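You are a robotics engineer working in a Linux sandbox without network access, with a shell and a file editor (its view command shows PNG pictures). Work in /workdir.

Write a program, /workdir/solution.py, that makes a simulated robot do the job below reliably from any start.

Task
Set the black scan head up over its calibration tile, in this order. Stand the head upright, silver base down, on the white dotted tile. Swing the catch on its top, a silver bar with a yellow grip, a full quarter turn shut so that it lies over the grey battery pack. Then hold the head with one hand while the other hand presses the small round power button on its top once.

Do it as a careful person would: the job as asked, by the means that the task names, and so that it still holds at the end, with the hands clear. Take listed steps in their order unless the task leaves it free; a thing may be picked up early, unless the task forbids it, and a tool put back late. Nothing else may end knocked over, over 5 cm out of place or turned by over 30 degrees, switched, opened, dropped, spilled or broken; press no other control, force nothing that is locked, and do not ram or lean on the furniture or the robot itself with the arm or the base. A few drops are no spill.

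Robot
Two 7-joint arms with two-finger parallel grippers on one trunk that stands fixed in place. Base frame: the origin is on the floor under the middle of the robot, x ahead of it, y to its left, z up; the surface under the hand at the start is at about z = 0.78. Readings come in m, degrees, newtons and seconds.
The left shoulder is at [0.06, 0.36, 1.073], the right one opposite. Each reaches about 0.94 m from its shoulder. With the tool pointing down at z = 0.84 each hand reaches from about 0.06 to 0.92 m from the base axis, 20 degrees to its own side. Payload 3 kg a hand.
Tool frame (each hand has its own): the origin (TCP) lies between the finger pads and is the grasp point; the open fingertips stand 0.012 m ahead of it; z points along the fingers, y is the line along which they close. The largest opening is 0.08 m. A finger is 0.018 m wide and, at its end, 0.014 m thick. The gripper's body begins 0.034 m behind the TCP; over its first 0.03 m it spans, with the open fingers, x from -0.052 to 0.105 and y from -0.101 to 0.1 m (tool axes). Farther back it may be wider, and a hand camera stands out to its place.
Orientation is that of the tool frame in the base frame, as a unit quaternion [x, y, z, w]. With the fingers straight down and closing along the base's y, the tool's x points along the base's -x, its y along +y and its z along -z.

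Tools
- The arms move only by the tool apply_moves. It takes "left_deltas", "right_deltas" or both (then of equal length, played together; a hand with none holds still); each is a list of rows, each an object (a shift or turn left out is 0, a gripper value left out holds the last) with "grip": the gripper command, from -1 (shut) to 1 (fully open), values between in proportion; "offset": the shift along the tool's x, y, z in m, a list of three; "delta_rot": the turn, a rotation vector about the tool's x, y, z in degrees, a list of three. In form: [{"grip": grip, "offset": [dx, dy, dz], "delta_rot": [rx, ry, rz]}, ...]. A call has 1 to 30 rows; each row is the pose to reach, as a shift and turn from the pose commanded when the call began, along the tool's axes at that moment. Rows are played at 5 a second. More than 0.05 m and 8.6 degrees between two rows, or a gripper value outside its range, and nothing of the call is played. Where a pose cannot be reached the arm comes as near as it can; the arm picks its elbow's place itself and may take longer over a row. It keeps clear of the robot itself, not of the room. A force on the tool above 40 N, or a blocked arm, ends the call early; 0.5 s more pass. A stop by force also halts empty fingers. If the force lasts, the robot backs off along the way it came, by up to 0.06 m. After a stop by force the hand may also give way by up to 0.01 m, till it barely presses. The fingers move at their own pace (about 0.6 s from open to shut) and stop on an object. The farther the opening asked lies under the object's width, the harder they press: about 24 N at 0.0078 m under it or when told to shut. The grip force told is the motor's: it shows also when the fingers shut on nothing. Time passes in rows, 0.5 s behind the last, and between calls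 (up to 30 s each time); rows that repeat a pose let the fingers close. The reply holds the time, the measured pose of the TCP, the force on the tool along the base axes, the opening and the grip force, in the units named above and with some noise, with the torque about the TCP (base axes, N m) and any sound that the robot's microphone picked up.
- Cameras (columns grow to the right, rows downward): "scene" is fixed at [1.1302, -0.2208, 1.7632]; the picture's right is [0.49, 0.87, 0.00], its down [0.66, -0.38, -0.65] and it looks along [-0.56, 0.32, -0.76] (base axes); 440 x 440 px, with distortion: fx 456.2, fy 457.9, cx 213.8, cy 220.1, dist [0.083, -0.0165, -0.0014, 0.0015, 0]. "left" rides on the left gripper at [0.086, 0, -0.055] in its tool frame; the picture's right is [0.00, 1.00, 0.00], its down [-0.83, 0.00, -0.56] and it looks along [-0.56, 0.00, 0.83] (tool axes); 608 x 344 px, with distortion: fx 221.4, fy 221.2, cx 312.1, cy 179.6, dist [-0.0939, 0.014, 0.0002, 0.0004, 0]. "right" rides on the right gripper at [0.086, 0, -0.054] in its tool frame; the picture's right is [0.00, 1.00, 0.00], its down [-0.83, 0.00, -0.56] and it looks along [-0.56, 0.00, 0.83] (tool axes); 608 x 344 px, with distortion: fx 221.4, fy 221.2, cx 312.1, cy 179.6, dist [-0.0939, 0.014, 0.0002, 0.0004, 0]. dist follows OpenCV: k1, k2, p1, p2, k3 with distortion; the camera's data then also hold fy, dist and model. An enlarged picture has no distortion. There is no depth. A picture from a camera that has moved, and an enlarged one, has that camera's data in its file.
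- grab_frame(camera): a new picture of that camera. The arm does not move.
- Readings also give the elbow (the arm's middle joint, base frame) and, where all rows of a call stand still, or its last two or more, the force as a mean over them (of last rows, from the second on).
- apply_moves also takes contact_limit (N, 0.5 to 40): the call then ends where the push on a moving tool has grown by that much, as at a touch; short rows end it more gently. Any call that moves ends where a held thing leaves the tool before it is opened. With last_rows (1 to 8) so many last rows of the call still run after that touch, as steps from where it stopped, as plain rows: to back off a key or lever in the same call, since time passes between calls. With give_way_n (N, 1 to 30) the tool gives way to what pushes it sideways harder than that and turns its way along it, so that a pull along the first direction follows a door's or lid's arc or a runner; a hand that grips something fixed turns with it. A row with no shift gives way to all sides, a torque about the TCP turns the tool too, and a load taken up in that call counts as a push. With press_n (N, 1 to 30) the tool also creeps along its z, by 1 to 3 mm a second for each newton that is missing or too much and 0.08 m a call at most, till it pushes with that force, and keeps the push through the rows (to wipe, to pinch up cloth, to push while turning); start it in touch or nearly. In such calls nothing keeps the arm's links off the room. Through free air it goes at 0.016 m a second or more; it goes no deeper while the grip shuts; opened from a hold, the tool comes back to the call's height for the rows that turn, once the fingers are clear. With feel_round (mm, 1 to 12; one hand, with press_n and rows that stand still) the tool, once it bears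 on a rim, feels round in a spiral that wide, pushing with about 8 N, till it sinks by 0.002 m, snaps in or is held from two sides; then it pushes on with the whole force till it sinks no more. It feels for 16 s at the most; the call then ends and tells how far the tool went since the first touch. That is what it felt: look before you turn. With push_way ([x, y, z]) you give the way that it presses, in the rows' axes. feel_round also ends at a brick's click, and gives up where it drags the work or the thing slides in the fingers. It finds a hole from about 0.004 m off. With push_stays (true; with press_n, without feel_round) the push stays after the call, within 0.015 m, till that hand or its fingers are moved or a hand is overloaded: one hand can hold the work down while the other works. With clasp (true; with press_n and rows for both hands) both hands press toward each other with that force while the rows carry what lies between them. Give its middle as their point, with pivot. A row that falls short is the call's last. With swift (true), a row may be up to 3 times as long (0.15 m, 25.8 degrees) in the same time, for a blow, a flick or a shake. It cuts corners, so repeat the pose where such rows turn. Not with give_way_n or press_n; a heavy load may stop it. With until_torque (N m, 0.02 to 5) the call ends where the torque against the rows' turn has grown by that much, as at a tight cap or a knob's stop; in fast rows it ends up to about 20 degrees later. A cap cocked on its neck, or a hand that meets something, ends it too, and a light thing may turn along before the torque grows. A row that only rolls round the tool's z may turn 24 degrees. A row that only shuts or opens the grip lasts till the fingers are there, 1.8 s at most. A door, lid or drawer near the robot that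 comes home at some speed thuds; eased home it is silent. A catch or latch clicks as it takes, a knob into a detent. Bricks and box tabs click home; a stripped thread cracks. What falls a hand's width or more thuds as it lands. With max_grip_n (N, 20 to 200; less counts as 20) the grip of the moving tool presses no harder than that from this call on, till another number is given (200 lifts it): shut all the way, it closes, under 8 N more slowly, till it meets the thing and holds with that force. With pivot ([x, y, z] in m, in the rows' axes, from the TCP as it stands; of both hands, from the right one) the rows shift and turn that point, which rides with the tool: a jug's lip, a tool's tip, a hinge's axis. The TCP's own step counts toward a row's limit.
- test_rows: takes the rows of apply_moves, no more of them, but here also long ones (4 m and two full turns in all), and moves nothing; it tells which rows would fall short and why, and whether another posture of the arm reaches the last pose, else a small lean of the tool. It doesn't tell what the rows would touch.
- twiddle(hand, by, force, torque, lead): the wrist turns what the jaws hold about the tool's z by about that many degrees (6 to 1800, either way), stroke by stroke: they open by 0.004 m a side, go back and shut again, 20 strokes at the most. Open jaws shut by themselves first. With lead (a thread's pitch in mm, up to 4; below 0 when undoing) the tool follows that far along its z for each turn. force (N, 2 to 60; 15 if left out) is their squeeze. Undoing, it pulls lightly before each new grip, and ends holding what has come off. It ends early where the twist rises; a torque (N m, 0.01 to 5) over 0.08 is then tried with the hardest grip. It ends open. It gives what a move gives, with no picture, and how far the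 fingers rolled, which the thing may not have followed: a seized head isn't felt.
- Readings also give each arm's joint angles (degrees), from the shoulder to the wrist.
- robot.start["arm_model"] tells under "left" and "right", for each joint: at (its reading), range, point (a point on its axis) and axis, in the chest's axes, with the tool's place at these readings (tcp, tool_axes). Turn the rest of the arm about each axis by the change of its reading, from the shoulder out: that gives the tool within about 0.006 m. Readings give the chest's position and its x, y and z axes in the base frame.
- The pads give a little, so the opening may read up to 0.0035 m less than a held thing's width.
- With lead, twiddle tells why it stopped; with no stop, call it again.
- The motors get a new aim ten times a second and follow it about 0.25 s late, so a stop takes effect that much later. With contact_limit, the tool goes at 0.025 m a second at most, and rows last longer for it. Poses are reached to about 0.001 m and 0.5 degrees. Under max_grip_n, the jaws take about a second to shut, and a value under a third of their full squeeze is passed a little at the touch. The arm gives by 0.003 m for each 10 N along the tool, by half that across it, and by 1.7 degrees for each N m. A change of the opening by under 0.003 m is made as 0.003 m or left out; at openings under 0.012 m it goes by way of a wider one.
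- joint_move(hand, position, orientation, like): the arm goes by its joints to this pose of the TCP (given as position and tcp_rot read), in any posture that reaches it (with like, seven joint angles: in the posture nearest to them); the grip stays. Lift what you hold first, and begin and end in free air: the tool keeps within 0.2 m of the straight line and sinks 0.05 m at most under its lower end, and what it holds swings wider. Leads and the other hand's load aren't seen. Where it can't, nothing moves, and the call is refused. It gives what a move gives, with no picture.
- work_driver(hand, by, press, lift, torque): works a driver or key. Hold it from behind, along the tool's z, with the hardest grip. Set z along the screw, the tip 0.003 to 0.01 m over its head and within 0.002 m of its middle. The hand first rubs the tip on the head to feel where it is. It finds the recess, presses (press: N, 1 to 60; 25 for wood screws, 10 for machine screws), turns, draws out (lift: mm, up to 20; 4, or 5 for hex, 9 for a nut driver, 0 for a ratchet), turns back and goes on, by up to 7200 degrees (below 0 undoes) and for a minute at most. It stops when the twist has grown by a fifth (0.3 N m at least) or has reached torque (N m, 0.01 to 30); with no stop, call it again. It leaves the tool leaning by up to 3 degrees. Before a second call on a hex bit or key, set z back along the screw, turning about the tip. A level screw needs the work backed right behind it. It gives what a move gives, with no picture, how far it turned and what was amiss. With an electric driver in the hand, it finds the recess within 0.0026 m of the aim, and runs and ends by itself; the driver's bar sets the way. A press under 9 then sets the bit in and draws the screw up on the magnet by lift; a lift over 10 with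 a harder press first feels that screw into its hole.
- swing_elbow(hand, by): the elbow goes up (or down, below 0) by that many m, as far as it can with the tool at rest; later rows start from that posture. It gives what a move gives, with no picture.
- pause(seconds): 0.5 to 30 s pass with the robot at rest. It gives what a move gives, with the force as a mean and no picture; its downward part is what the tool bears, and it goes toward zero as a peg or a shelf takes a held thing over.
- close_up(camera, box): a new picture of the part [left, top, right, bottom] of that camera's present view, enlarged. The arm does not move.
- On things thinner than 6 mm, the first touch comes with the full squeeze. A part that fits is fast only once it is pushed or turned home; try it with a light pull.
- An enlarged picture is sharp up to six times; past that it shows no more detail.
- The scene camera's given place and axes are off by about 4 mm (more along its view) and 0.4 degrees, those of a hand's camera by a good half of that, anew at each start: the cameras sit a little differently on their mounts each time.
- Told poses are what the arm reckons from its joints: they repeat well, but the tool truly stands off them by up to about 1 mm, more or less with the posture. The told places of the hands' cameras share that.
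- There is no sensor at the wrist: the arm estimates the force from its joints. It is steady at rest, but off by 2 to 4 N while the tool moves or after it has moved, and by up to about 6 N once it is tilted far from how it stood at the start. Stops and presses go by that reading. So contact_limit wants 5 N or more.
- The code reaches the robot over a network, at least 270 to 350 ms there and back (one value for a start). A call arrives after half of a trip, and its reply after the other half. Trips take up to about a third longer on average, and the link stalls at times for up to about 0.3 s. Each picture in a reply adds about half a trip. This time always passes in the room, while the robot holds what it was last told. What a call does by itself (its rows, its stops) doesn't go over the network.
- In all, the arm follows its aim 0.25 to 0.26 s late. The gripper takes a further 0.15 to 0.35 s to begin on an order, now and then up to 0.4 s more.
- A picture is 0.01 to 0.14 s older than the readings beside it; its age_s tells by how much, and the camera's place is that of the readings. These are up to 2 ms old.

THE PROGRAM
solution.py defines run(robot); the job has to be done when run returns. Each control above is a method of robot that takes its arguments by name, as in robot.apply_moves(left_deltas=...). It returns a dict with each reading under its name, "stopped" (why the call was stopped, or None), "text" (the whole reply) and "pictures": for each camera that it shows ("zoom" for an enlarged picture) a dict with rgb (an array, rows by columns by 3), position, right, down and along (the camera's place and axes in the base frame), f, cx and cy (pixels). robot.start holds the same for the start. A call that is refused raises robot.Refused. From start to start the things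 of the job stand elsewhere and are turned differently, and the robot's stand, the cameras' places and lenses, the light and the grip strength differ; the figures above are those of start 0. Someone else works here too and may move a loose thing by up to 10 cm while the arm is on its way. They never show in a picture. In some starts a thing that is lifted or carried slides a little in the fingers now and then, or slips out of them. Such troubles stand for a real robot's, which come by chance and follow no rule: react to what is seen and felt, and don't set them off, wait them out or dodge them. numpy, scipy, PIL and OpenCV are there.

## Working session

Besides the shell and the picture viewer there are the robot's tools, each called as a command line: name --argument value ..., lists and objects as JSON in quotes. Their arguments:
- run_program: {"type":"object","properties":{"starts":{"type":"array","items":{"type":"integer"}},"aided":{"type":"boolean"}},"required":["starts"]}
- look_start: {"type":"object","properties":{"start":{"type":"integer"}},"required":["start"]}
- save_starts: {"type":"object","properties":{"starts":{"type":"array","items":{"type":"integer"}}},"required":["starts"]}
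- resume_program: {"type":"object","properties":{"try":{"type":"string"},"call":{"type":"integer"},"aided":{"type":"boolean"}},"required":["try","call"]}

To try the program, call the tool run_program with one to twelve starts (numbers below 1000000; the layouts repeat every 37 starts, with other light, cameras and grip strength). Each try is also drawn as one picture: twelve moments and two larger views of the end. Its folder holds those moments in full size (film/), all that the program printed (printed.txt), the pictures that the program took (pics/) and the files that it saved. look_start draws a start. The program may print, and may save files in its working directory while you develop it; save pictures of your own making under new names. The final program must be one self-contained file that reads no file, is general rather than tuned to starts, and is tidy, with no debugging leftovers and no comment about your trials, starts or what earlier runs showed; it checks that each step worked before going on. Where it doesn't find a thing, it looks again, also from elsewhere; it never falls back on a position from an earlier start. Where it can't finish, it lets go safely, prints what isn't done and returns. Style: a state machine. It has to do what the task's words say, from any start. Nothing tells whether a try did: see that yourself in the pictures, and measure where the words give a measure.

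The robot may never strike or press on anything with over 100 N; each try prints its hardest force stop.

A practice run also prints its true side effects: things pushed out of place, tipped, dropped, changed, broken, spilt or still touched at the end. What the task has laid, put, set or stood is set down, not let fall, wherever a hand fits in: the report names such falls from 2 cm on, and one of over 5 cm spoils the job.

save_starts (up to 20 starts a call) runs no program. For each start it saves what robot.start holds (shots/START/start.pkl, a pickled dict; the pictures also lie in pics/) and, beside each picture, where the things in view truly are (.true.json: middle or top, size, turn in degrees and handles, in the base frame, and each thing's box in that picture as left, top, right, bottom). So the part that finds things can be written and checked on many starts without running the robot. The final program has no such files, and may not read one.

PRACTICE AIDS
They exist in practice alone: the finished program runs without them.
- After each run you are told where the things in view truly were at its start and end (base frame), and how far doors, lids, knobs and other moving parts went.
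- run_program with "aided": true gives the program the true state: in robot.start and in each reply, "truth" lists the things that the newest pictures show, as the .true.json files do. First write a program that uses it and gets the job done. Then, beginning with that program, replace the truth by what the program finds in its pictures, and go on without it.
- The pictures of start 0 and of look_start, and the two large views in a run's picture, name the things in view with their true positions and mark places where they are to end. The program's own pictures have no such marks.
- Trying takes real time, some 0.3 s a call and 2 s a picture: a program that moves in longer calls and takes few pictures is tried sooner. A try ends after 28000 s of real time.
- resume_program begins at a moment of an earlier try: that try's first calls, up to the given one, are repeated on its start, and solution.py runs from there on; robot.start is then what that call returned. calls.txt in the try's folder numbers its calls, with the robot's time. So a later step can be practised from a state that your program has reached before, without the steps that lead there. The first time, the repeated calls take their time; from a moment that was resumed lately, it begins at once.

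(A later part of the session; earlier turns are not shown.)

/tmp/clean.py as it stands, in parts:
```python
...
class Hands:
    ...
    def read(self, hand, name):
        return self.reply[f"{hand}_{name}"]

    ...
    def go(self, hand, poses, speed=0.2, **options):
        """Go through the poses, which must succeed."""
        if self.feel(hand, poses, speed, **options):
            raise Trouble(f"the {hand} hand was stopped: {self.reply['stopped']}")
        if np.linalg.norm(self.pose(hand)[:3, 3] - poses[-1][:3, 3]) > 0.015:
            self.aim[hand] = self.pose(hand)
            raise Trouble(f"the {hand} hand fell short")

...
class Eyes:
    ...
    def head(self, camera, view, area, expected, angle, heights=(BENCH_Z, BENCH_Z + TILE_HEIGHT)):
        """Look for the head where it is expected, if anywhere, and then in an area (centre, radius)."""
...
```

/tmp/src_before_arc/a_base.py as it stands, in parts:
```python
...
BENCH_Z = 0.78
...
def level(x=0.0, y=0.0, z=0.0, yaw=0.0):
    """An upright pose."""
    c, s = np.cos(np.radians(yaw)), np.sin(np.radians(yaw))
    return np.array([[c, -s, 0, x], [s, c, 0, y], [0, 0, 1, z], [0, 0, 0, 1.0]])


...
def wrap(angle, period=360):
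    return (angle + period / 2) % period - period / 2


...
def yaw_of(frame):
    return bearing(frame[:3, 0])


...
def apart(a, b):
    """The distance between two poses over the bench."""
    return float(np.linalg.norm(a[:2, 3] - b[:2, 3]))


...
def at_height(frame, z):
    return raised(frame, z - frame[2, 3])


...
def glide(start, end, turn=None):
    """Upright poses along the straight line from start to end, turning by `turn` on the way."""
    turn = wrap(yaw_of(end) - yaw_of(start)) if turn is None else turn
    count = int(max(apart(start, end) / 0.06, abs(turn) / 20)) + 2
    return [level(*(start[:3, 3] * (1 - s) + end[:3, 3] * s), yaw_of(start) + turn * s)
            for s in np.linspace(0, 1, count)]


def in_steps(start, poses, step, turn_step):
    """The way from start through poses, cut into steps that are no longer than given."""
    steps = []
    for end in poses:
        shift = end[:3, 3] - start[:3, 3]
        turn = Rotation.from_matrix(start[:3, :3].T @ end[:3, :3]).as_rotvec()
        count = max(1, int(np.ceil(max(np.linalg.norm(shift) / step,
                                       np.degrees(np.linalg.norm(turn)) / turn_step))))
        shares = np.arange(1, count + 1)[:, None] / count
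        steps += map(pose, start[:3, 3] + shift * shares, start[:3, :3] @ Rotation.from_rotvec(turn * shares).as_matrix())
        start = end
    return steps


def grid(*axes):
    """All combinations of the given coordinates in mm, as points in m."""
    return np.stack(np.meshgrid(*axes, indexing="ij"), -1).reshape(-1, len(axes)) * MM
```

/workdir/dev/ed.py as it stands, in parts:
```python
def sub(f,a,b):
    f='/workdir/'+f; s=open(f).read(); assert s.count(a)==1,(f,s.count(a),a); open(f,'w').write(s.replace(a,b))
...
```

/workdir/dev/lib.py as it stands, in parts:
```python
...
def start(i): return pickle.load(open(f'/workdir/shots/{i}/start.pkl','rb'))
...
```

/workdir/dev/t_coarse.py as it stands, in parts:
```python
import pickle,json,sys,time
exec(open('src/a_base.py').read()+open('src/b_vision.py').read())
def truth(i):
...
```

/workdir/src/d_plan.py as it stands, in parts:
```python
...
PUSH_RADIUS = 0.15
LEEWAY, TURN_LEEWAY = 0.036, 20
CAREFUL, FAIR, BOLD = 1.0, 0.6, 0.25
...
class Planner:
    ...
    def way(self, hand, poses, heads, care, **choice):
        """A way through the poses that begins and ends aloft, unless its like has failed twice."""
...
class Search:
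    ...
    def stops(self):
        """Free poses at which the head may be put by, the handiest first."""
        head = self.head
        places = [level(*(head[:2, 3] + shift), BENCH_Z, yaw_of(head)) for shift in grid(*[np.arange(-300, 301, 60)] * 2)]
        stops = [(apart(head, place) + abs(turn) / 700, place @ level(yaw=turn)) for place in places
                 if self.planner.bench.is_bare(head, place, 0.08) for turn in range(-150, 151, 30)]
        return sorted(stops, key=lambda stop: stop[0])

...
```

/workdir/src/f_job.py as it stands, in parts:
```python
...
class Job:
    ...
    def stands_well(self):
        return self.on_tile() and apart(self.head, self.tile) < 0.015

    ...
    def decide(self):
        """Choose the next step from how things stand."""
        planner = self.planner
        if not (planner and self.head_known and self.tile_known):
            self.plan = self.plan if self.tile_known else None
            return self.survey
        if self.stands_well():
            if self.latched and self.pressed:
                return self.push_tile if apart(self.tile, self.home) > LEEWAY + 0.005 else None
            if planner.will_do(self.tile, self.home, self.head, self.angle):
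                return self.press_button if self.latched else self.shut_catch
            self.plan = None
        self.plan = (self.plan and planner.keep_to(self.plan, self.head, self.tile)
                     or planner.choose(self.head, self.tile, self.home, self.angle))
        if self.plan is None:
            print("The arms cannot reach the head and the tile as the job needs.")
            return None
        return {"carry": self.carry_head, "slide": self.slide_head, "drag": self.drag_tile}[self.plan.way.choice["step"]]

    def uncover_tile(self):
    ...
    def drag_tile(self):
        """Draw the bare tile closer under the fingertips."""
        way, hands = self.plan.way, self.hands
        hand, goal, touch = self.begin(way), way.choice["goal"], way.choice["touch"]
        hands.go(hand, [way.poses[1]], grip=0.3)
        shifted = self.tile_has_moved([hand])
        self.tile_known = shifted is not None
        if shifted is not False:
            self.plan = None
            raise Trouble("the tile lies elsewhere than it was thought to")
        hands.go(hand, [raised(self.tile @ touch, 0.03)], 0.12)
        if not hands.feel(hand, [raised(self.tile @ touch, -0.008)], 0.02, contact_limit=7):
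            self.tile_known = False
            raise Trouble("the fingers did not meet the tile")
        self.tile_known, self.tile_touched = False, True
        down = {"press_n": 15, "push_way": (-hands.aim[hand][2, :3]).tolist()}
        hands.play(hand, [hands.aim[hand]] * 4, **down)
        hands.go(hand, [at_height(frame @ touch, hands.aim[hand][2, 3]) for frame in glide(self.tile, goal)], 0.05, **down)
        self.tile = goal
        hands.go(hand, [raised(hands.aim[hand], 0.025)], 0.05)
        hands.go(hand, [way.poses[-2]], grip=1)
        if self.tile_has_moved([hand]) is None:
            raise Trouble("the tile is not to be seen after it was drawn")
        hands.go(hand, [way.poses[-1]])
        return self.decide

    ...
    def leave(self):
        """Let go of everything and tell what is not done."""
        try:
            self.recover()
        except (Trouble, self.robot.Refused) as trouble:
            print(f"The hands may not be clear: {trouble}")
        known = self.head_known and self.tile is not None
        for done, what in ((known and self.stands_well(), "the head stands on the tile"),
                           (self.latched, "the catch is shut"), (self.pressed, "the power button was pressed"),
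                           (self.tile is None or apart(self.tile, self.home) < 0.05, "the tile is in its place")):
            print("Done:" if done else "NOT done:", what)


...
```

```bash
cd /workdir; python3 - <<'E'
exec(open('dev/ed.py').read())
sub('src/d_plan.py','LEEWAY, TURN_LEEWAY = 0.036, 20','LEEWAY, TURN_LEEWAY = 0.036, 15')
sub('src/a_base.py','''        steps += map(pose, start[:3, 3] + shift * shares, start[:3, :3] @ Rotation.from_rotvec(turn * shares).as_matrix())
''','''        turns = Rotation.from_rotvec(turn * shares).as_matrix()
        steps += map(pose, start[:3, 3] + shift * shares, start[:3, :3] @ turns)
''')
sub('src/d_plan.py','''        head = self.head
        places = [level(*(head[:2, 3] + shift), BENCH_Z, yaw_of(head)) for shift in grid(*[np.arange(-300, 301, 60)] * 2)]
''','''        head, shifts = self.head, grid(*[np.arange(-300, 301, 60)] * 2)
        places = [level(*(head[:2, 3] + shift), BENCH_Z, yaw_of(head)) for shift in shifts]
''')
sub('src/f_job.py','''        hands.go(hand, [at_height(frame @ touch, hands.aim[hand][2, 3]) for frame in glide(self.tile, goal)], 0.05, **down)
''','''        track = [at_height(frame @ touch, hands.aim[hand][2, 3]) for frame in glide(self.tile, goal)]
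        hands.go(hand, track, 0.05, **down)
''')
sub('src/f_job.py','''        return {"carry": self.carry_head, "slide": self.slide_head, "drag": self.drag_tile}[self.plan.way.choice["step"]]
''','''        steps = {"carry": self.carry_head, "slide": self.slide_head, "drag": self.drag_tile}
        return steps[self.plan.way.choice["step"]]
''')
sub('src/f_job.py','''        known = self.head_known and self.tile is not None
        for done, what in ((known and self.stands_well(), "the head stands on the tile"),
                           (self.latched, "the catch is shut"), (self.pressed, "the power button was pressed"),
                           (self.tile is None or apart(self.tile, self.home) < 0.05, "the tile is in its place")):
''','''        stands = self.head_known and self.tile is not None and self.stands_well()
        in_place = not self.tile_touched or (apart(self.tile, self.home) < 0.05
                                             and abs(wrap(yaw_of(self.tile) - yaw_of(self.home))) < 30)
        for done, what in ((stands, "the head stands on the tile"), (self.latched, "the catch is shut"),
                           (self.pressed, "the power button was pressed"), (in_place, "the tile is in its place")):
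''')
E
awk 'length>120{print FILENAME": "FNR": "length}' src/*.py; sh dev/plans.sh
```

```text
0 c4.2 1.0 drag/l 0.12 0 carry/l 0.41 4 0.6s
1 c0.8 1.0 carry/l 0.29 118 0.6s
2 c6.1 1.0 carry/l 0.08 -30 drag/l 0.18 10 carry/l 0.29 64 2.0s
3 c7.1 1.0 carry/l 0.32 30 drag/l 0.54 0 carry/l 0.20 -88 3.4s
4 c6.0 1.0 slide/l 0.19 60 drag/l 0.15 -20 carry/l 0.28 51 2.2s
5 c7.5 0.25 slide/r 0.19 60 drag/l 0.24 20 carry/l 0.29 103 31.6s
6 c4.1 1.0 drag/l 0.09 -10 carry/l 0.45 104 0.6s
7 c0.9 1.0 carry/r 0.29 -18 0.6s
8 c1.6 1.0 carry/l 0.21 56 0.2s
9 c0.8 1.0 carry/l 0.27 56 0.4s
10 c0.8 1.0 carry/l 0.22 19 0.7s
11 c1.2 1.0 carry/r 0.28 20 0.3s
12 c4.5 1.0 drag/l 0.12 -9 carry/l 0.25 127 2.3s
13 c2.1 1.0 carry/r 0.06 60 carry/l 0.36 -106 4.1s
14 c3.2 1.0 drag/l 0.03 0 carry/r 0.18 -5 1.0s
15 c4.0 1.0 carry/r 0.12 -30 drag/l 0.03 0 carry/l 0.24 14 3.8s
16 c5.1 1.0 drag/l 0.30 -20 carry/r 0.25 60 1.4s
17 c2.6 1.0 drag/r 0.03 0 carry/l 0.29 81 1.0s
18 c2.5 1.0 drag/l 0.03 0 carry/r 0.43 20 3.3s
19 c0.9 1.0 carry/l 0.22 71 0.4s
20 c7.1 0.6 slide/l 0.22 30 drag/r 0.18 0 carry/l 0.24 44 23.5s
21 c5.4 1.0 drag/l 0.12 -19 carry/r 0.24 -22 2.1s
22 c3.1 1.0 slide/l 0.19 0 carry/r 0.23 -30 6.7s
23 c7.2 1.0 slide/l 0.22 0 drag/l 0.18 -20 carry/r 0.23 -60 3.2s
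24 c2.7 1.0 drag/l 0.03 0 carry/l 0.28 150 0.5s
25 c2.6 1.0 drag/l 0.03 0 carry/l 0.28 46 0.7s
26 c6.0 1.0 carry/l 0.12 0 drag/l 0.30 10 carry/r 0.23 -35 2.6s
27 c2.8 1.0 slide/r 0.13 30 carry/l 0.32 6 2.2s
28 c2.6 1.0 drag/l 0.03 0 carry/l 0.28 117 1.7s
29 c5.0 1.0 drag/l 0.21 20 carry/l 0.53 32 0.7s
30 c5.2 1.0 drag/l 0.27 -10 carry/r 0.21 1 1.8s
31 c8.0 1.0 carry/l 0.30 90 drag/l 0.24 -20 carry/l 0.26 -70 2.5s
32 c7.1 1.0 carry/r 0.08 60 drag/l 0.21 9 carry/l 0.45 60 1.3s
33 c5.2 1.0 drag/l 0.15 10 carry/l 0.22 37 3.4s
34 c1.5 1.0 carry/l 0.30 23 0.1s
35 c0.9 1.0 carry/r 0.19 -25 1.1s
36 c4.6 1.0 drag/r 0.09 -20 carry/l 0.23 82 2.8s
```

```bash
cd /workdir && cat dev/build.sh && sh dev/build.sh log && wc -l solution.py && ls && cat dev/sum.py
```

```text
cd /workdir; LC_ALL=C; cat $(ls src/*.py | sort) > /tmp/clean.py
if [ "$1" = log ]; then cat /tmp/clean.py dev/log.py > solution.py; else cp /tmp/clean.py solution.py; fi
python3 -c "import ast;ast.parse(open('/workdir/solution.py').read())"; wc -l solution.py
1717 solution.py
1717 solution.py
dev
pics
runs
shots
solution.py
src
start0
import sys,glob,re
for d in sorted(glob.glob('/workdir/runs/'+sys.argv[1]+'_*')):
    L=open(d+'/log.txt').read().split('\n'); out=[]; worst=0
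    for l in L:
        m=re.match(r'(\d+) (\w+) (.*) t=(\d+)',l)
        if m: out.append(m.group(2).split('_')[0]+re.sub(r"[()', ]|eft|ight|1\.0",'',m.group(3)).join(['/','']).rstrip('/'))
        elif re.search('TROUBLE|NEAR|LOW|END|head \w+ None|held False',l): out.append('['+re.sub(r'\s+',' ',l)[:110]+']')
        m=re.search(r"head \w+ \('d0\.[23]\d', '(-?\d+),(-?\d+),(-?\d+) (-?[\d.]+)'",l)
        if m: worst=max(worst,*(abs(int(m.group(k))) for k in (1,2,3)))
    print(d[-14:].split('/')[-1],'err',worst,' '.join(out))
```

```bash
cd /workdir && cat src/a_base.py src/b_vision.py
```

```text
"""Stand the scan head on its tile, shut the pack catch, hold the head and press its power button.

Lengths are in metres and angles in degrees; poses are 4 x 4 matrices in the base frame.

The head's frame lies under the middle of its foot, x toward the button end and z up. The tile's
frame lies under its middle. The last step needs both hands at the tile, so a tile that only one
hand reaches is first drawn closer and at the end slid home again with the head standing on it.
"""
from dataclasses import dataclass, field
from functools import cached_property
from itertools import islice

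import cv2
import numpy as np
from scipy import ndimage
from scipy.spatial.distance import cdist
from scipy.spatial.transform import Rotation

MM = 0.001
BENCH_Z = 0.78
TILE_HEIGHT = 16 * MM
TILE_HALF = 50 * MM
FOOT_HALF = 30 * MM
BODY_WIDTH = 72 * MM
PIVOT = np.array([4, 0, 0]) * MM
BUTTON = np.array([51, 19, 144]) * MM
HANDS = ("left", "right")
WORK_AREA = (np.array([0.65, 0.2, BENCH_Z]), 0.78)


class Trouble(Exception):
    """A step did not work; the job goes on from what can be seen."""


def other_than(hand):
    return HANDS[1 - HANDS.index(hand)]


# ---------------------------------------------------------------- poses

def pose(position=(0, 0, 0), rotation=np.eye(3)):
    matrix = np.eye(4)
    matrix[:3, :3], matrix[:3, 3] = rotation, position
    return matrix


def level(x=0.0, y=0.0, z=0.0, yaw=0.0):
    """An upright pose."""
    c, s = np.cos(np.radians(yaw)), np.sin(np.radians(yaw))
    return np.array([[c, -s, 0, x], [s, c, 0, y], [0, 0, 1, z], [0, 0, 0, 1.0]])


def tool(position, heading, pitch, camera_up):
    """A tool pose whose fingers point along `heading`, `pitch` below the level, jaws side by side."""
    z = unit(heading) * np.cos(np.radians(pitch)) - [0, 0, np.sin(np.radians(pitch))]
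    y = unit(heading + (-90 if camera_up else 90))
    return pose(position, np.column_stack([np.cross(y, z), y, z]))


def unit(heading):
    return np.array([np.cos(np.radians(heading)), np.sin(np.radians(heading)), 0.0])


def wrap(angle, period=360):
    return (angle + period / 2) % period - period / 2


def bearing(vector):
    return np.degrees(np.arctan2(vector[1], vector[0]))


def yaw_of(frame):
    return bearing(frame[:3, 0])


def tilt_of(frame):
    return np.degrees(np.arccos(np.clip(frame[2, 2], -1, 1)))


def apart(a, b):
    """The distance between two poses over the bench."""
    return float(np.linalg.norm(a[:2, 3] - b[:2, 3]))


def gaps_to_line(points, start, end):
    """The distances of points on the bench from the line between two poses."""
    offsets, line = points - start[:2, 3], end[:2, 3] - start[:2, 3]
    return np.linalg.norm(offsets - np.clip(offsets @ line / max(line @ line, 1e-9), 0, 1)[..., None] * line, axis=-1)


def gap_to_line(frame, start, end):
    return float(gaps_to_line(frame[:2, 3], start, end))


def moved(frame, shift):
    return pose(frame[:3, 3] + shift, frame[:3, :3])


def raised(frame, height):
    return moved(frame, [0, 0, height])


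def at_height(frame, z):
    return raised(frame, z - frame[2, 3])


def placed(frame, points):
    return np.asarray(points) @ frame[:3, :3].T + frame[:3, 3]


def inverse(frame):
    return np.linalg.inv(frame)


def righted(head):
    """The pose of a leaning head once it is turned upright about the lowest point of its foot."""
    edge, upright = FOOT_HALF * unit(bearing(-head[2, :3])), level(yaw=yaw_of(head))
    return moved(upright, placed(head, edge) - placed(upright, edge))


def glide(start, end, turn=None):
    """Upright poses along the straight line from start to end, turning by `turn` on the way."""
    turn = wrap(yaw_of(end) - yaw_of(start)) if turn is None else turn
    count = int(max(apart(start, end) / 0.06, abs(turn) / 20)) + 2
    return [level(*(start[:3, 3] * (1 - s) + end[:3, 3] * s), yaw_of(start) + turn * s)
            for s in np.linspace(0, 1, count)]


def in_steps(start, poses, step, turn_step):
    """The way from start through poses, cut into steps that are no longer than given."""
    steps = []
    for end in poses:
        shift = end[:3, 3] - start[:3, 3]
        turn = Rotation.from_matrix(start[:3, :3].T @ end[:3, :3]).as_rotvec()
        count = max(1, int(np.ceil(max(np.linalg.norm(shift) / step,
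                                       np.degrees(np.linalg.norm(turn)) / turn_step))))
        shares = np.arange(1, count + 1)[:, None] / count
        turns = Rotation.from_rotvec(turn * shares).as_matrix()
        steps += map(pose, start[:3, 3] + shift * shares, start[:3, :3] @ turns)
        start = end
    return steps


def grid(*axes):
    """All combinations of the given coordinates in mm, as points in m."""
    return np.stack(np.meshgrid(*axes, indexing="ij"), -1).reshape(-1, len(axes)) * MM


# ---------------------------------------------------------------- the look of the head and the tile

def rectangle_edges(x0, x1, y0, y1, z, bright_inside):
    """Points on a level rectangle (mm), each with the direction in which it gets darker."""
    xs, ys = np.arange(x0 + 2, x1 - 1, 2.0), np.arange(y0 + 2, y1 - 1, 2.0)
    sides = [(grid(xs, y0, z), -90), (grid(xs, y1, z), 90), (grid(x0, ys, z), 180), (grid(x1, ys, z), 0)]
    sign = 1 if bright_inside else -1
    return np.vstack([np.hstack([points, np.tile(sign * unit(out), (len(points), 1))])
                      for points, out in sides])


def line_edges(start, end, count):
    """Points on a level line (mm) that has its dark side on the left."""
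    points = np.linspace([*start, 0], [*end, 0], count)
    return np.hstack([points * MM, np.tile(unit(bearing(points[-1] - points[0]) + 90), (count, 1))])


def circle_edges(x, y, z, radius, bright_inside, count):
    out = np.array([unit(angle) for angle in np.arange(count) * 360 / count])
    return np.hstack([(np.array([x, y, z]) + out * radius) * MM, out if bright_inside else -out])


LABEL_CENTRE = np.array([-38.2, 0, 176]) * MM
LABEL_EDGES = rectangle_edges(-61.4, -15.0, -15.2, 15.2, 176, True)
DISPLAY_EDGES = rectangle_edges(13.7, 70, -24.3, -2.6, 142.2, False)
HEAD_EDGES = np.vstack([LABEL_EDGES, DISPLAY_EDGES[DISPLAY_EDGES[:, 0] < 69 * MM],
                        circle_edges(5.2, 18, 142.5, 2.8, True, 8), circle_edges(5.2, 27, 142.5, 2.8, True, 8)])
HEAD_WHITE = grid(np.arange(-56, -19, 6), np.arange(-11, 12, 5.5), 176)
HEAD_DARK = np.vstack([grid(np.arange(-60, -14, 7), [-19.5, 19.5], 176), grid([-65, -11], [-12, 0, 12], 176),
                       grid(np.arange(20, 69, 8), [-30, 2, 32], 142), grid([22, 32, 66], [10, 18, 25], 142),
                       grid(np.arange(-66, -10, 9), [-32, 32], 140)])
HEAD_CYAN = grid(np.arange(19, 66, 3), [-15, -12], 142)
HEAD_YELLOW = grid([2, 6], [-2, 2], 197)
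HEAD_BOXES = np.array([[[-30, -30, 0], [30, 30, 21]], [[-70, -52, 21], [78, 52, 60]],
                       [[-74, -36, 60], [74, 36, 141]], [[-68, -22, 141], [-5, 22, 175]]]) * MM
HEAD_HULL = np.array([[[-81, -54, 0], [84, 54, 66]], [[-74, -36, 66], [84, 36, 143]],
                      [[-68, -25, 143], [-3, 25, 181]], [[-16, -20, 143], [11, 7, 198]]]) * MM
CATCH_BOXES = np.array([[[-50, -5, 177], [7, 5, 181]], [[-19, -4.5, 181], [7, 4.5, 197]]]) * MM
DISPLAY = grid(np.arange(17, 68, 1.5), np.arange(-18, -8, 1.5), 142)

TILE_DOTS = grid(np.arange(-36, 37, 12), np.arange(-23, 38, 12), 16)
TILE_RIM = rectangle_edges(-49.3, 49.3, -49.3, 49.3, 16, True)[::2]
TILE_EDGES = np.vstack([circle_edges(*dot / MM, 2.3, False, 4) for dot in TILE_DOTS])
TILE_LOOKALIKES = np.array([level(*(shift + [0, MM]), 0, yaw) @ level(0, -MM)
                            for shift in grid(*[np.arange(-24, 25, 12)] * 2) for yaw in range(0, 360, 90)])

PAD_PLANE = pose((9 * MM, 0, 0), np.roll(np.eye(3), 1, 0))
PAD_OUTLINE = np.vstack([line_edges((40.5, -14.3), (47, -7.5), 10), line_edges((49.4, -4.5), (49.4, 7), 12),
                         line_edges((47, 8.6), (41, 8.6), 5)])
PAD_EDGES = np.vstack([PAD_OUTLINE, PAD_OUTLINE * [-1, 1, 1, -1, 1, 1]])


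def catch_frame(head, angle):
    """The frame of the catch, which lies along -x when shut (0) and along -y when open (90)."""
    return head @ level(*PIVOT, angle)


def tile_picture(cell, blur):
    """The tile seen from above on a greyer ground, rows along y."""
    y, x = np.mgrid[-72:72.1:0.5, -72:72.1:0.5]
    picture = np.where(np.maximum(abs(x), abs(y)) < 49.5, 1.0, 0.7)
    for dot in TILE_DOTS / MM:
        picture[np.hypot(x - dot[0], y - dot[1]) < 2.3] = 0.15
    picture[(abs(x) < 38) & (abs(y + 39.5) < 2.5)] = 0.65
    picture = ndimage.gaussian_filter(picture, blur / MM / 0.5)
    every = round(cell / MM / 0.5)
    first = (len(picture) // 2) % every
    return picture[first::every, first::every].astype(np.float32)


def hidden(points, eye, frame, boxes):
    """Which points the boxes (corners in the given frame) hide from the eye."""
    start = placed(inverse(frame), points)[:, None]
    ray = placed(inverse(frame), eye) - start + 1e-9
    first, second = (boxes[:, 0] - start) / ray, (boxes[:, 1] - start) / ray
    enter, leave = np.minimum(first, second).max(-1), np.maximum(first, second).min(-1)
    return ((leave > np.maximum(enter, 0)) & (enter < 1)).any(-1)


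# ---------------------------------------------------------------- pictures

class View:
    """A picture with its camera, which truly stands `shift` away from its told place."""

    def __init__(self, picture, shift=0.0):
        self.data, self.shift = picture, shift
        self.eye = np.asarray(picture["position"], float) + shift
        self.axes = np.array([picture["right"], picture["down"], picture["along"]], float)
        self.rgb = picture["rgb"].astype(np.float32)
        self.grey = self.rgb.mean(-1)
        self.height, self.width = self.grey.shape

    def project(self, points):
        """Columns and rows of base-frame points; far outside for points that are out of sight."""
        local = (points - self.eye) @ self.axes.T
        depth = np.maximum(local[..., 2], 1e-3)
        x, y = local[..., 0] / depth, local[..., 1] / depth
        r2 = x * x + y * y
        k1, k2, p1, p2, k3 = self.data.get("dist", np.zeros(5))
        bend = np.minimum(r2, 4.0)
        scale = 1 + bend * (k1 + bend * (k2 + bend * k3))
        x, y = (x * scale + 2 * p1 * x * y + p2 * (bend + 2 * x * x),
                y * scale + 2 * p2 * x * y + p1 * (bend + 2 * y * y))
        pixels = np.stack([self.data["cx"] + self.data["f"] * x,
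                           self.data["cy"] + self.data.get("fy", self.data["f"]) * y], -1) - 0.5
        return np.where((r2 < 4)[..., None] & (local[..., 2:] > 1e-3), pixels, -1e4)

    def shows(self, points, border=1):
        pixels = self.project(points)
        return ((pixels >= border) & (pixels < np.array([self.width, self.height]) - 1 - border)).all(-1)

    def sample(self, image, points):
        """The image's values at an array of rows of points; NaN outside the picture."""
        return cv2.remap(image, self.project(points).astype(np.float32), None, cv2.INTER_LINEAR,
                         borderValue=(np.nan,) * 4)

    def grain(self, point):
        """How many metres a pixel covers at a point."""
        return max((point - self.eye) @ self.axes[2], 0.02) / self.data["f"]

    def distance(self, frame):
        return float(np.linalg.norm(frame[:3, 3] - self.eye))

    def box(self, point, radius):
        """The part of the picture round a point, or None if the point is out of sight."""
        if not self.shows(point, 3):
            return None
        half = max(radius / self.grain(point), self.height / 12) * np.array([self.width / self.height, 1])
        size = np.array([self.width, self.height])
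        half = np.minimum(half, size / 2)
        middle = np.clip(self.project(point), half, size - half)
        return [int(round(v)) for v in (*(middle - half), *(middle + half))]


def plane(centre, radius, cell, z):
    """A level square of points, rows along y."""
    steps = np.arange(-round(radius / cell), round(radius / cell) + 1) * cell
    x, y = np.meshgrid(centre[0] + steps, centre[1] + steps)
    return np.stack([x, y, np.full_like(x, z)], -1)


def peaks(score, spacing, count):
    """Row and column of the highest local maxima."""
    rows, columns = np.nonzero((score == ndimage.maximum_filter(score, spacing)) & (score > 0))
    return [(rows[i], columns[i]) for i in np.argsort(-score[rows, columns])[:count]]


def guess_heads(view, centre, radius, z):
    """Likely poses of a head whose foot stands at height z, as (score, pose), the best first."""
    cell = 3 * MM
    points = plane(centre, radius, cell, z + LABEL_CENTRE[2])
    smooth = cv2.GaussianBlur(view.rgb, (0, 0), max(0.5, 0.8 * MM / view.grain(points.mean((0, 1)))))
    light = np.log(smooth.mean(-1) + 10)
    flat = view.sample(light, points)
    flat[np.isnan(flat)] = light.mean()
    spots = cv2.GaussianBlur(flat, (0, 0), 3) - cv2.GaussianBlur(flat, (0, 0), 7)
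    turns = np.array([level(yaw=yaw)[:3, :3] for yaw in range(0, 360, 6)])
    shifts = grid([-3, 0, 3], [-3, 0, 3], 0)
    parts = [HEAD_WHITE, HEAD_DARK, HEAD_CYAN, HEAD_YELLOW]
    offsets = np.einsum("tij,pj->tpi", turns, np.vstack(parts) - LABEL_CENTRE)
    offsets = (offsets[:, None] + shifts[None, :, None]).reshape(len(turns) * len(shifts), -1, 3)
    guesses = []
    for row, column in peaks(spots, 9, 25):
        colours = view.sample(smooth, points[row, column] + offsets) + 10
        white, dark, cyan, yellow = np.split(colours, np.cumsum([len(part) for part in parts[:-1]]), 1)
        paper = np.nan_to_num(white, nan=10).mean(1)[:, None]
        dark, cyan, yellow = (np.nan_to_num(part / paper, nan=0.6) for part in (dark, cyan, yellow))
        evenness = np.nan_to_num(white / paper).mean(-1).std(1)
        score = (1 - np.minimum(dark.mean(-1), 1.2).mean(1) - evenness
                 + np.clip(2 * (cyan[..., 1:].min(-1) - cyan[..., 0]).mean(1), -0.1, 0.3)
                 + np.clip(0.5 * (yellow[..., :2].min(-1) - yellow[..., 2]).mean(1), -0.1, 0.2))
        best = np.argmax(score)
        turn, shift = turns[best // len(shifts)], shifts[best % len(shifts)]
        guesses.append((score[best], pose(points[row, column] + shift - turn @ LABEL_CENTRE, turn)))
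    return sorted(guesses, key=lambda guess: -guess[0])


def guess_tiles(view, centre, radius, fine):
    """Likely poses of the tile, as (score, pose), the best first. A fine search needs a close-up."""
    cell, blur, half, turns = ((1.5 * MM, 1.2 * MM, 33, np.arange(0, 360, 4)) if fine else
                               (3 * MM, 2.4 * MM, 20, np.arange(0, 360, 10)))
    points = plane(centre, radius + half * cell, cell, BENCH_Z + TILE_HEIGHT)
    smooth = cv2.GaussianBlur(view.grey, (0, 0), max(0.4, 0.5 * cell / view.grain(points.mean((0, 1)))))
    flat = view.sample(smooth, points)
    flat[np.isnan(flat)] = smooth.mean()
    model = tile_picture(cell, blur)

    def detail(image):
        return image / (cv2.GaussianBlur(image, (0, 0), 6) + 1e-3) if fine else image

    middle = len(model) // 2
    window = slice(middle - half, middle + half + 1)
    flat = detail(flat)
    scores = np.array([cv2.matchTemplate(
        flat + np.indices(flat.shape).sum(0).astype(np.float32) % 2 * 0.01 * flat.mean(),
        cv2.warpAffine(detail(model), cv2.getRotationMatrix2D((middle, middle), -float(turn), 1), model.shape,
                       borderMode=cv2.BORDER_REPLICATE)[window, window], cv2.TM_CCOEFF_NORMED)
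        for turn in turns])
    best = scores.max(0)
    return [(best[row, column], level(*points[row + half, column + half, :2], BENCH_Z,
                                      turns[np.argmax(scores[:, row, column])]))
            for row, column in peaks(best, 21, 6)]


def nudge(values):
    """A small change of pose: three shifts and a rotation vector in radians."""
    return pose(values[:3], Rotation.from_rotvec(values[3:]).as_matrix())


def fit_edges(view, edges, frame, freedom, widths):
    """Move a model so that its edges lie on the picture's.

    `freedom` tells how far the six parts of the pose may be expected to be off; the edges are
    sought within each of `widths` in turn. Gives the pose and how far each edge stays off.
    """
    points, normals = edges[:, :3], edges[:, 3:]
    grain = view.grain(placed(frame, points.mean(0)))
    change = np.zeros(6)

    def pixels(values, shift=0.0):
        return view.project(placed(frame @ nudge(values), points + shift))

    for width in widths:
        width = max(width, 3 * grain)
        smooth = cv2.GaussianBlur(view.grey, (0, 0), max(0.7, width / 6 / grain))
        offsets = np.linspace(-width, width, 25)
        profiles = view.sample(smooth, placed(frame @ nudge(change),
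                                              points[:, None] + normals[:, None] * offsets[:, None]))
        fall = np.nan_to_num((profiles[:, :-2] - profiles[:, 2:]) / (profiles.mean(1, keepdims=True) + 10))
        top = fall.max(1, keepdims=True)
        steep = np.maximum(fall - 0.6 * top, 1e-9)
        strength = np.clip(top[:, 0] / 0.08, 0, 1)
        seen = pixels(change, normals * (steep @ offsets[1:-1] / steep.sum(1))[:, None])
        along = pixels(change, np.cross(normals, [0, 0, MM])) - pixels(change)
        across = along[:, ::-1] * [1, -1] / (np.linalg.norm(along, axis=1, keepdims=True) + 1e-9)

        def errors(values):
            return ((pixels(values) - seen) * across).sum(1) * grain

        for scale in (width, width / 2, width / 4):
            error = errors(change)
            slope = np.column_stack([(errors(change + step) - error) * 1e3 for step in np.diag(freedom) * 1e-3])
            weight = strength / (1 + (error / scale) ** 2) ** 2 / (4 * grain) ** 2
            change = change - freedom * np.linalg.solve(slope.T * weight @ slope + np.eye(6),
                                                        slope.T * weight @ error + change / freedom)
    return frame @ nudge(change), np.where(strength > 0.3, abs(errors(change)), np.inf)


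CLOSE = 0.45
LEANING = 6
FLAT = np.array([0.02, 0.02, 1e-5, 1e-5, 1e-5, 0.2])
UPRIGHT = np.array([0.02, 0.02, 0.005, 1e-5, 1e-5, 0.2])
SHIFTED = np.array([0.01, 0.01, 0.01, 1e-5, 1e-5, 1e-5])
FREE = np.array([0.02, 0.02, 0.02, 0.2, 0.2, 0.2])
SHIFTS = np.array([level(*(LABEL_CENTRE + [x, y, 0]), turn / MM) @ pose(-LABEL_CENTRE)
                   for x, y, turn in grid(*[np.arange(-9, 9.1, 1.5)] * 3)])
LEANS = np.array([pose(LABEL_CENTRE, Rotation.from_rotvec([x, y, 0], degrees=True).as_matrix()) @ pose(-LABEL_CENTRE)
                  for x in np.arange(-21, 22, 3) for y in np.arange(-21, 22, 3)])


def in_sight(view, points, head, angle):
    """Which of the points on the head's top are in the picture, with neither pack nor catch before them."""
    points = placed(head, points + [0, 0, 0.5 * MM])
    fat = np.array([[-1.5, -1.5, 0], [1.5, 1.5, 0]]) * MM
    return (view.shows(points, 3) & ~hidden(points, view.eye, head, HEAD_BOXES + fat)
            & ~hidden(points, view.eye, catch_frame(head, angle), CATCH_BOXES + fat))


def stood_at(view, head, z):
    """The head moved along the line of sight to its label until its foot is at height z."""
    line = placed(head, LABEL_CENTRE) - view.eye
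    return moved(head, line * (z - head[2, 3]) / line[2])


def contrasts(view, edges, trials):
    """How well the picture shows a model's edges at each of many poses."""
    sides = np.vstack([edges[:, :3] - 1.5 * MM * edges[:, 3:], edges[:, :3] + 1.5 * MM * edges[:, 3:]])
    light = view.sample(view.grey, sides @ trials[:, :3, :3].transpose(0, 2, 1) + trials[:, None, :3, 3])
    bright, dark = np.split(light, 2, 1)
    return np.nan_to_num((bright - dark) / (bright + dark + 20))


def sharpest(view, trials, angle):
    """Of many like poses of the head, the one whose edges show the most contrast, as (contrast, pose)."""
    edges = HEAD_EDGES[in_sight(view, HEAD_EDGES[:, :3], trials[len(trials) // 2], angle)]
    if len(edges) < 40:
        return 0.0, trials[len(trials) // 2]
    contrast = contrasts(view, edges, trials).mean(1) - 0.3 * (1 - trials[:, 2, 2])
    return contrast.max(), trials[contrast.argmax()]


def fit_head(view, guess, angle, freedom):
    """The head's pose at a close guess, and the share of its label's rim that bears it out."""
    visible = in_sight(view, HEAD_EDGES[:, :3], guess, angle)
    on_label = (np.arange(len(HEAD_EDGES)) < len(LABEL_EDGES))[visible]
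    if on_label.sum() < 0.6 * len(LABEL_EDGES):
        return guess, 0.0
    head, misses = fit_edges(view, HEAD_EDGES[visible], guess, freedom, (2.5 * MM, 1.5 * MM, 1.5 * MM))
    return head, np.mean(misses[on_label] < 1.5 * MM)


def best_of(trials):
    return max(trials, key=lambda trial: trial[0])[1]


def standing_head(view, guess, angle, heights):
    """The pose of a head that stands at one of the heights or leans, with its share as above."""
    guess = level(*guess[:3, 3], yaw_of(guess)) if tilt_of(guess) < LEANING else guess
    upright = best_of(sharpest(view, stood_at(view, guess, z) @ SHIFTS, angle) for z in heights)
    if view.distance(upright) < CLOSE:
        leaning = best_of(sharpest(view, stood_at(view, upright, upright[2, 3] + rise) @ LEANS, angle)
                          for rise in np.arange(-12, 13, 4) * MM)
        leaning, share = fit_head(view, sharpest(view, leaning @ SHIFTS, angle)[1], angle, FREE)
        if tilt_of(leaning) >= LEANING and share > 0.7:
            return leaning, share
    head, share = fit_head(view, level(*upright[:3, 3], yaw_of(upright)), angle, UPRIGHT)
    return at_height(head, upright[2, 3]), share


def held_head(view, guess, angle):
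    """The pose of the head in the fingers, where it may have slipped or swung; or None."""
    head = best_of(sharpest(view, stood_at(view, guess, guess[2, 3] + rise) @ SHIFTS, angle)
                   for rise in np.arange(-16, 5, 4) * MM)
    head, share = fit_head(view, fit_head(view, head, angle, FREE)[0], angle, FREE)
    return head if share > 0.8 else None


def fit_tile(view, guess):
    """The tile's pose near a guess, and the share of its dots that the picture bears out.

    The dots fit as well when they are shifted or turned onto each other; the rim decides.
    """
    edges = np.vstack([TILE_EDGES, TILE_RIM])
    trials = fit_edges(view, TILE_EDGES, guess, FLAT, (3 * MM, 2 * MM))[0] @ TILE_LOOKALIKES
    best = trials[np.clip(contrasts(view, edges, trials), -0.1, 0.1).mean(1).argmax()]
    tile, misses = fit_edges(view, edges, best, FLAT, (2 * MM,))
    return tile, np.mean(misses[:len(TILE_EDGES)] < 1.1 * MM)


def mount_error(view, hand):
    """How far a hand's camera sits off its told place, in its own axes, from the open fingers' dark pads."""
    trials = hand @ PAD_PLANE @ np.array([pose(shift) for shift in grid(*[np.arange(-8, 8.1, 1)] * 3)])
    best = trials[contrasts(view, PAD_EDGES, trials).mean(1).argmax()]
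    pads, misses = fit_edges(view, PAD_EDGES, best, SHIFTED, (2 * MM, 1.5 * MM))
    return view.axes @ (hand @ PAD_PLANE - pads)[:3, 3] if np.mean(misses < 0.5 * MM) > 0.7 else np.zeros(3)


def catch_angle(view, head, known):
    """How far the catch stands open, from the outline of its yellow grip; None if that is not seen.

    A flat view tells too little to change what is known.
    """
    points = placed(head, plane(PIVOT, 45 * MM, MM, 180 * MM))
    colours = np.nan_to_num(view.sample(view.rgb, points)) + 20
    yellow = np.clip(colours[..., :2].min(-1) / colours[..., 2] - 1.3, 0, 0.5)
    angles = np.arange(-6, 97, 2)
    scores = [cv2.matchTemplate(yellow, hidden(points[2:-2, 2:-2].reshape(-1, 3), view.eye, catch_frame(head, angle),
                                               CATCH_BOXES[1:]).reshape(len(points) - 4, -1).astype(np.float32),
                                cv2.TM_CCOEFF_NORMED).max() for angle in angles]
    if max(scores) < 0.55:
        return None
    line = view.eye - points.mean((0, 1))
    return float(np.clip(angles[np.argmax(scores)], 0, 90)) if line[2] > 0.55 * np.linalg.norm(line) else known


def display_lit(view, head, angle):
    """Whether the head's display shows text; None if it is out of sight."""
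    points = DISPLAY[in_sight(view, DISPLAY, head, angle)]
    if len(points) < 0.3 * len(DISPLAY):
        return None
    colours = view.sample(view.rgb, placed(head, points)[None])[0]
    return bool(np.percentile(colours[:, 1:].min(-1) - colours[:, 0], 90) > 18)
```

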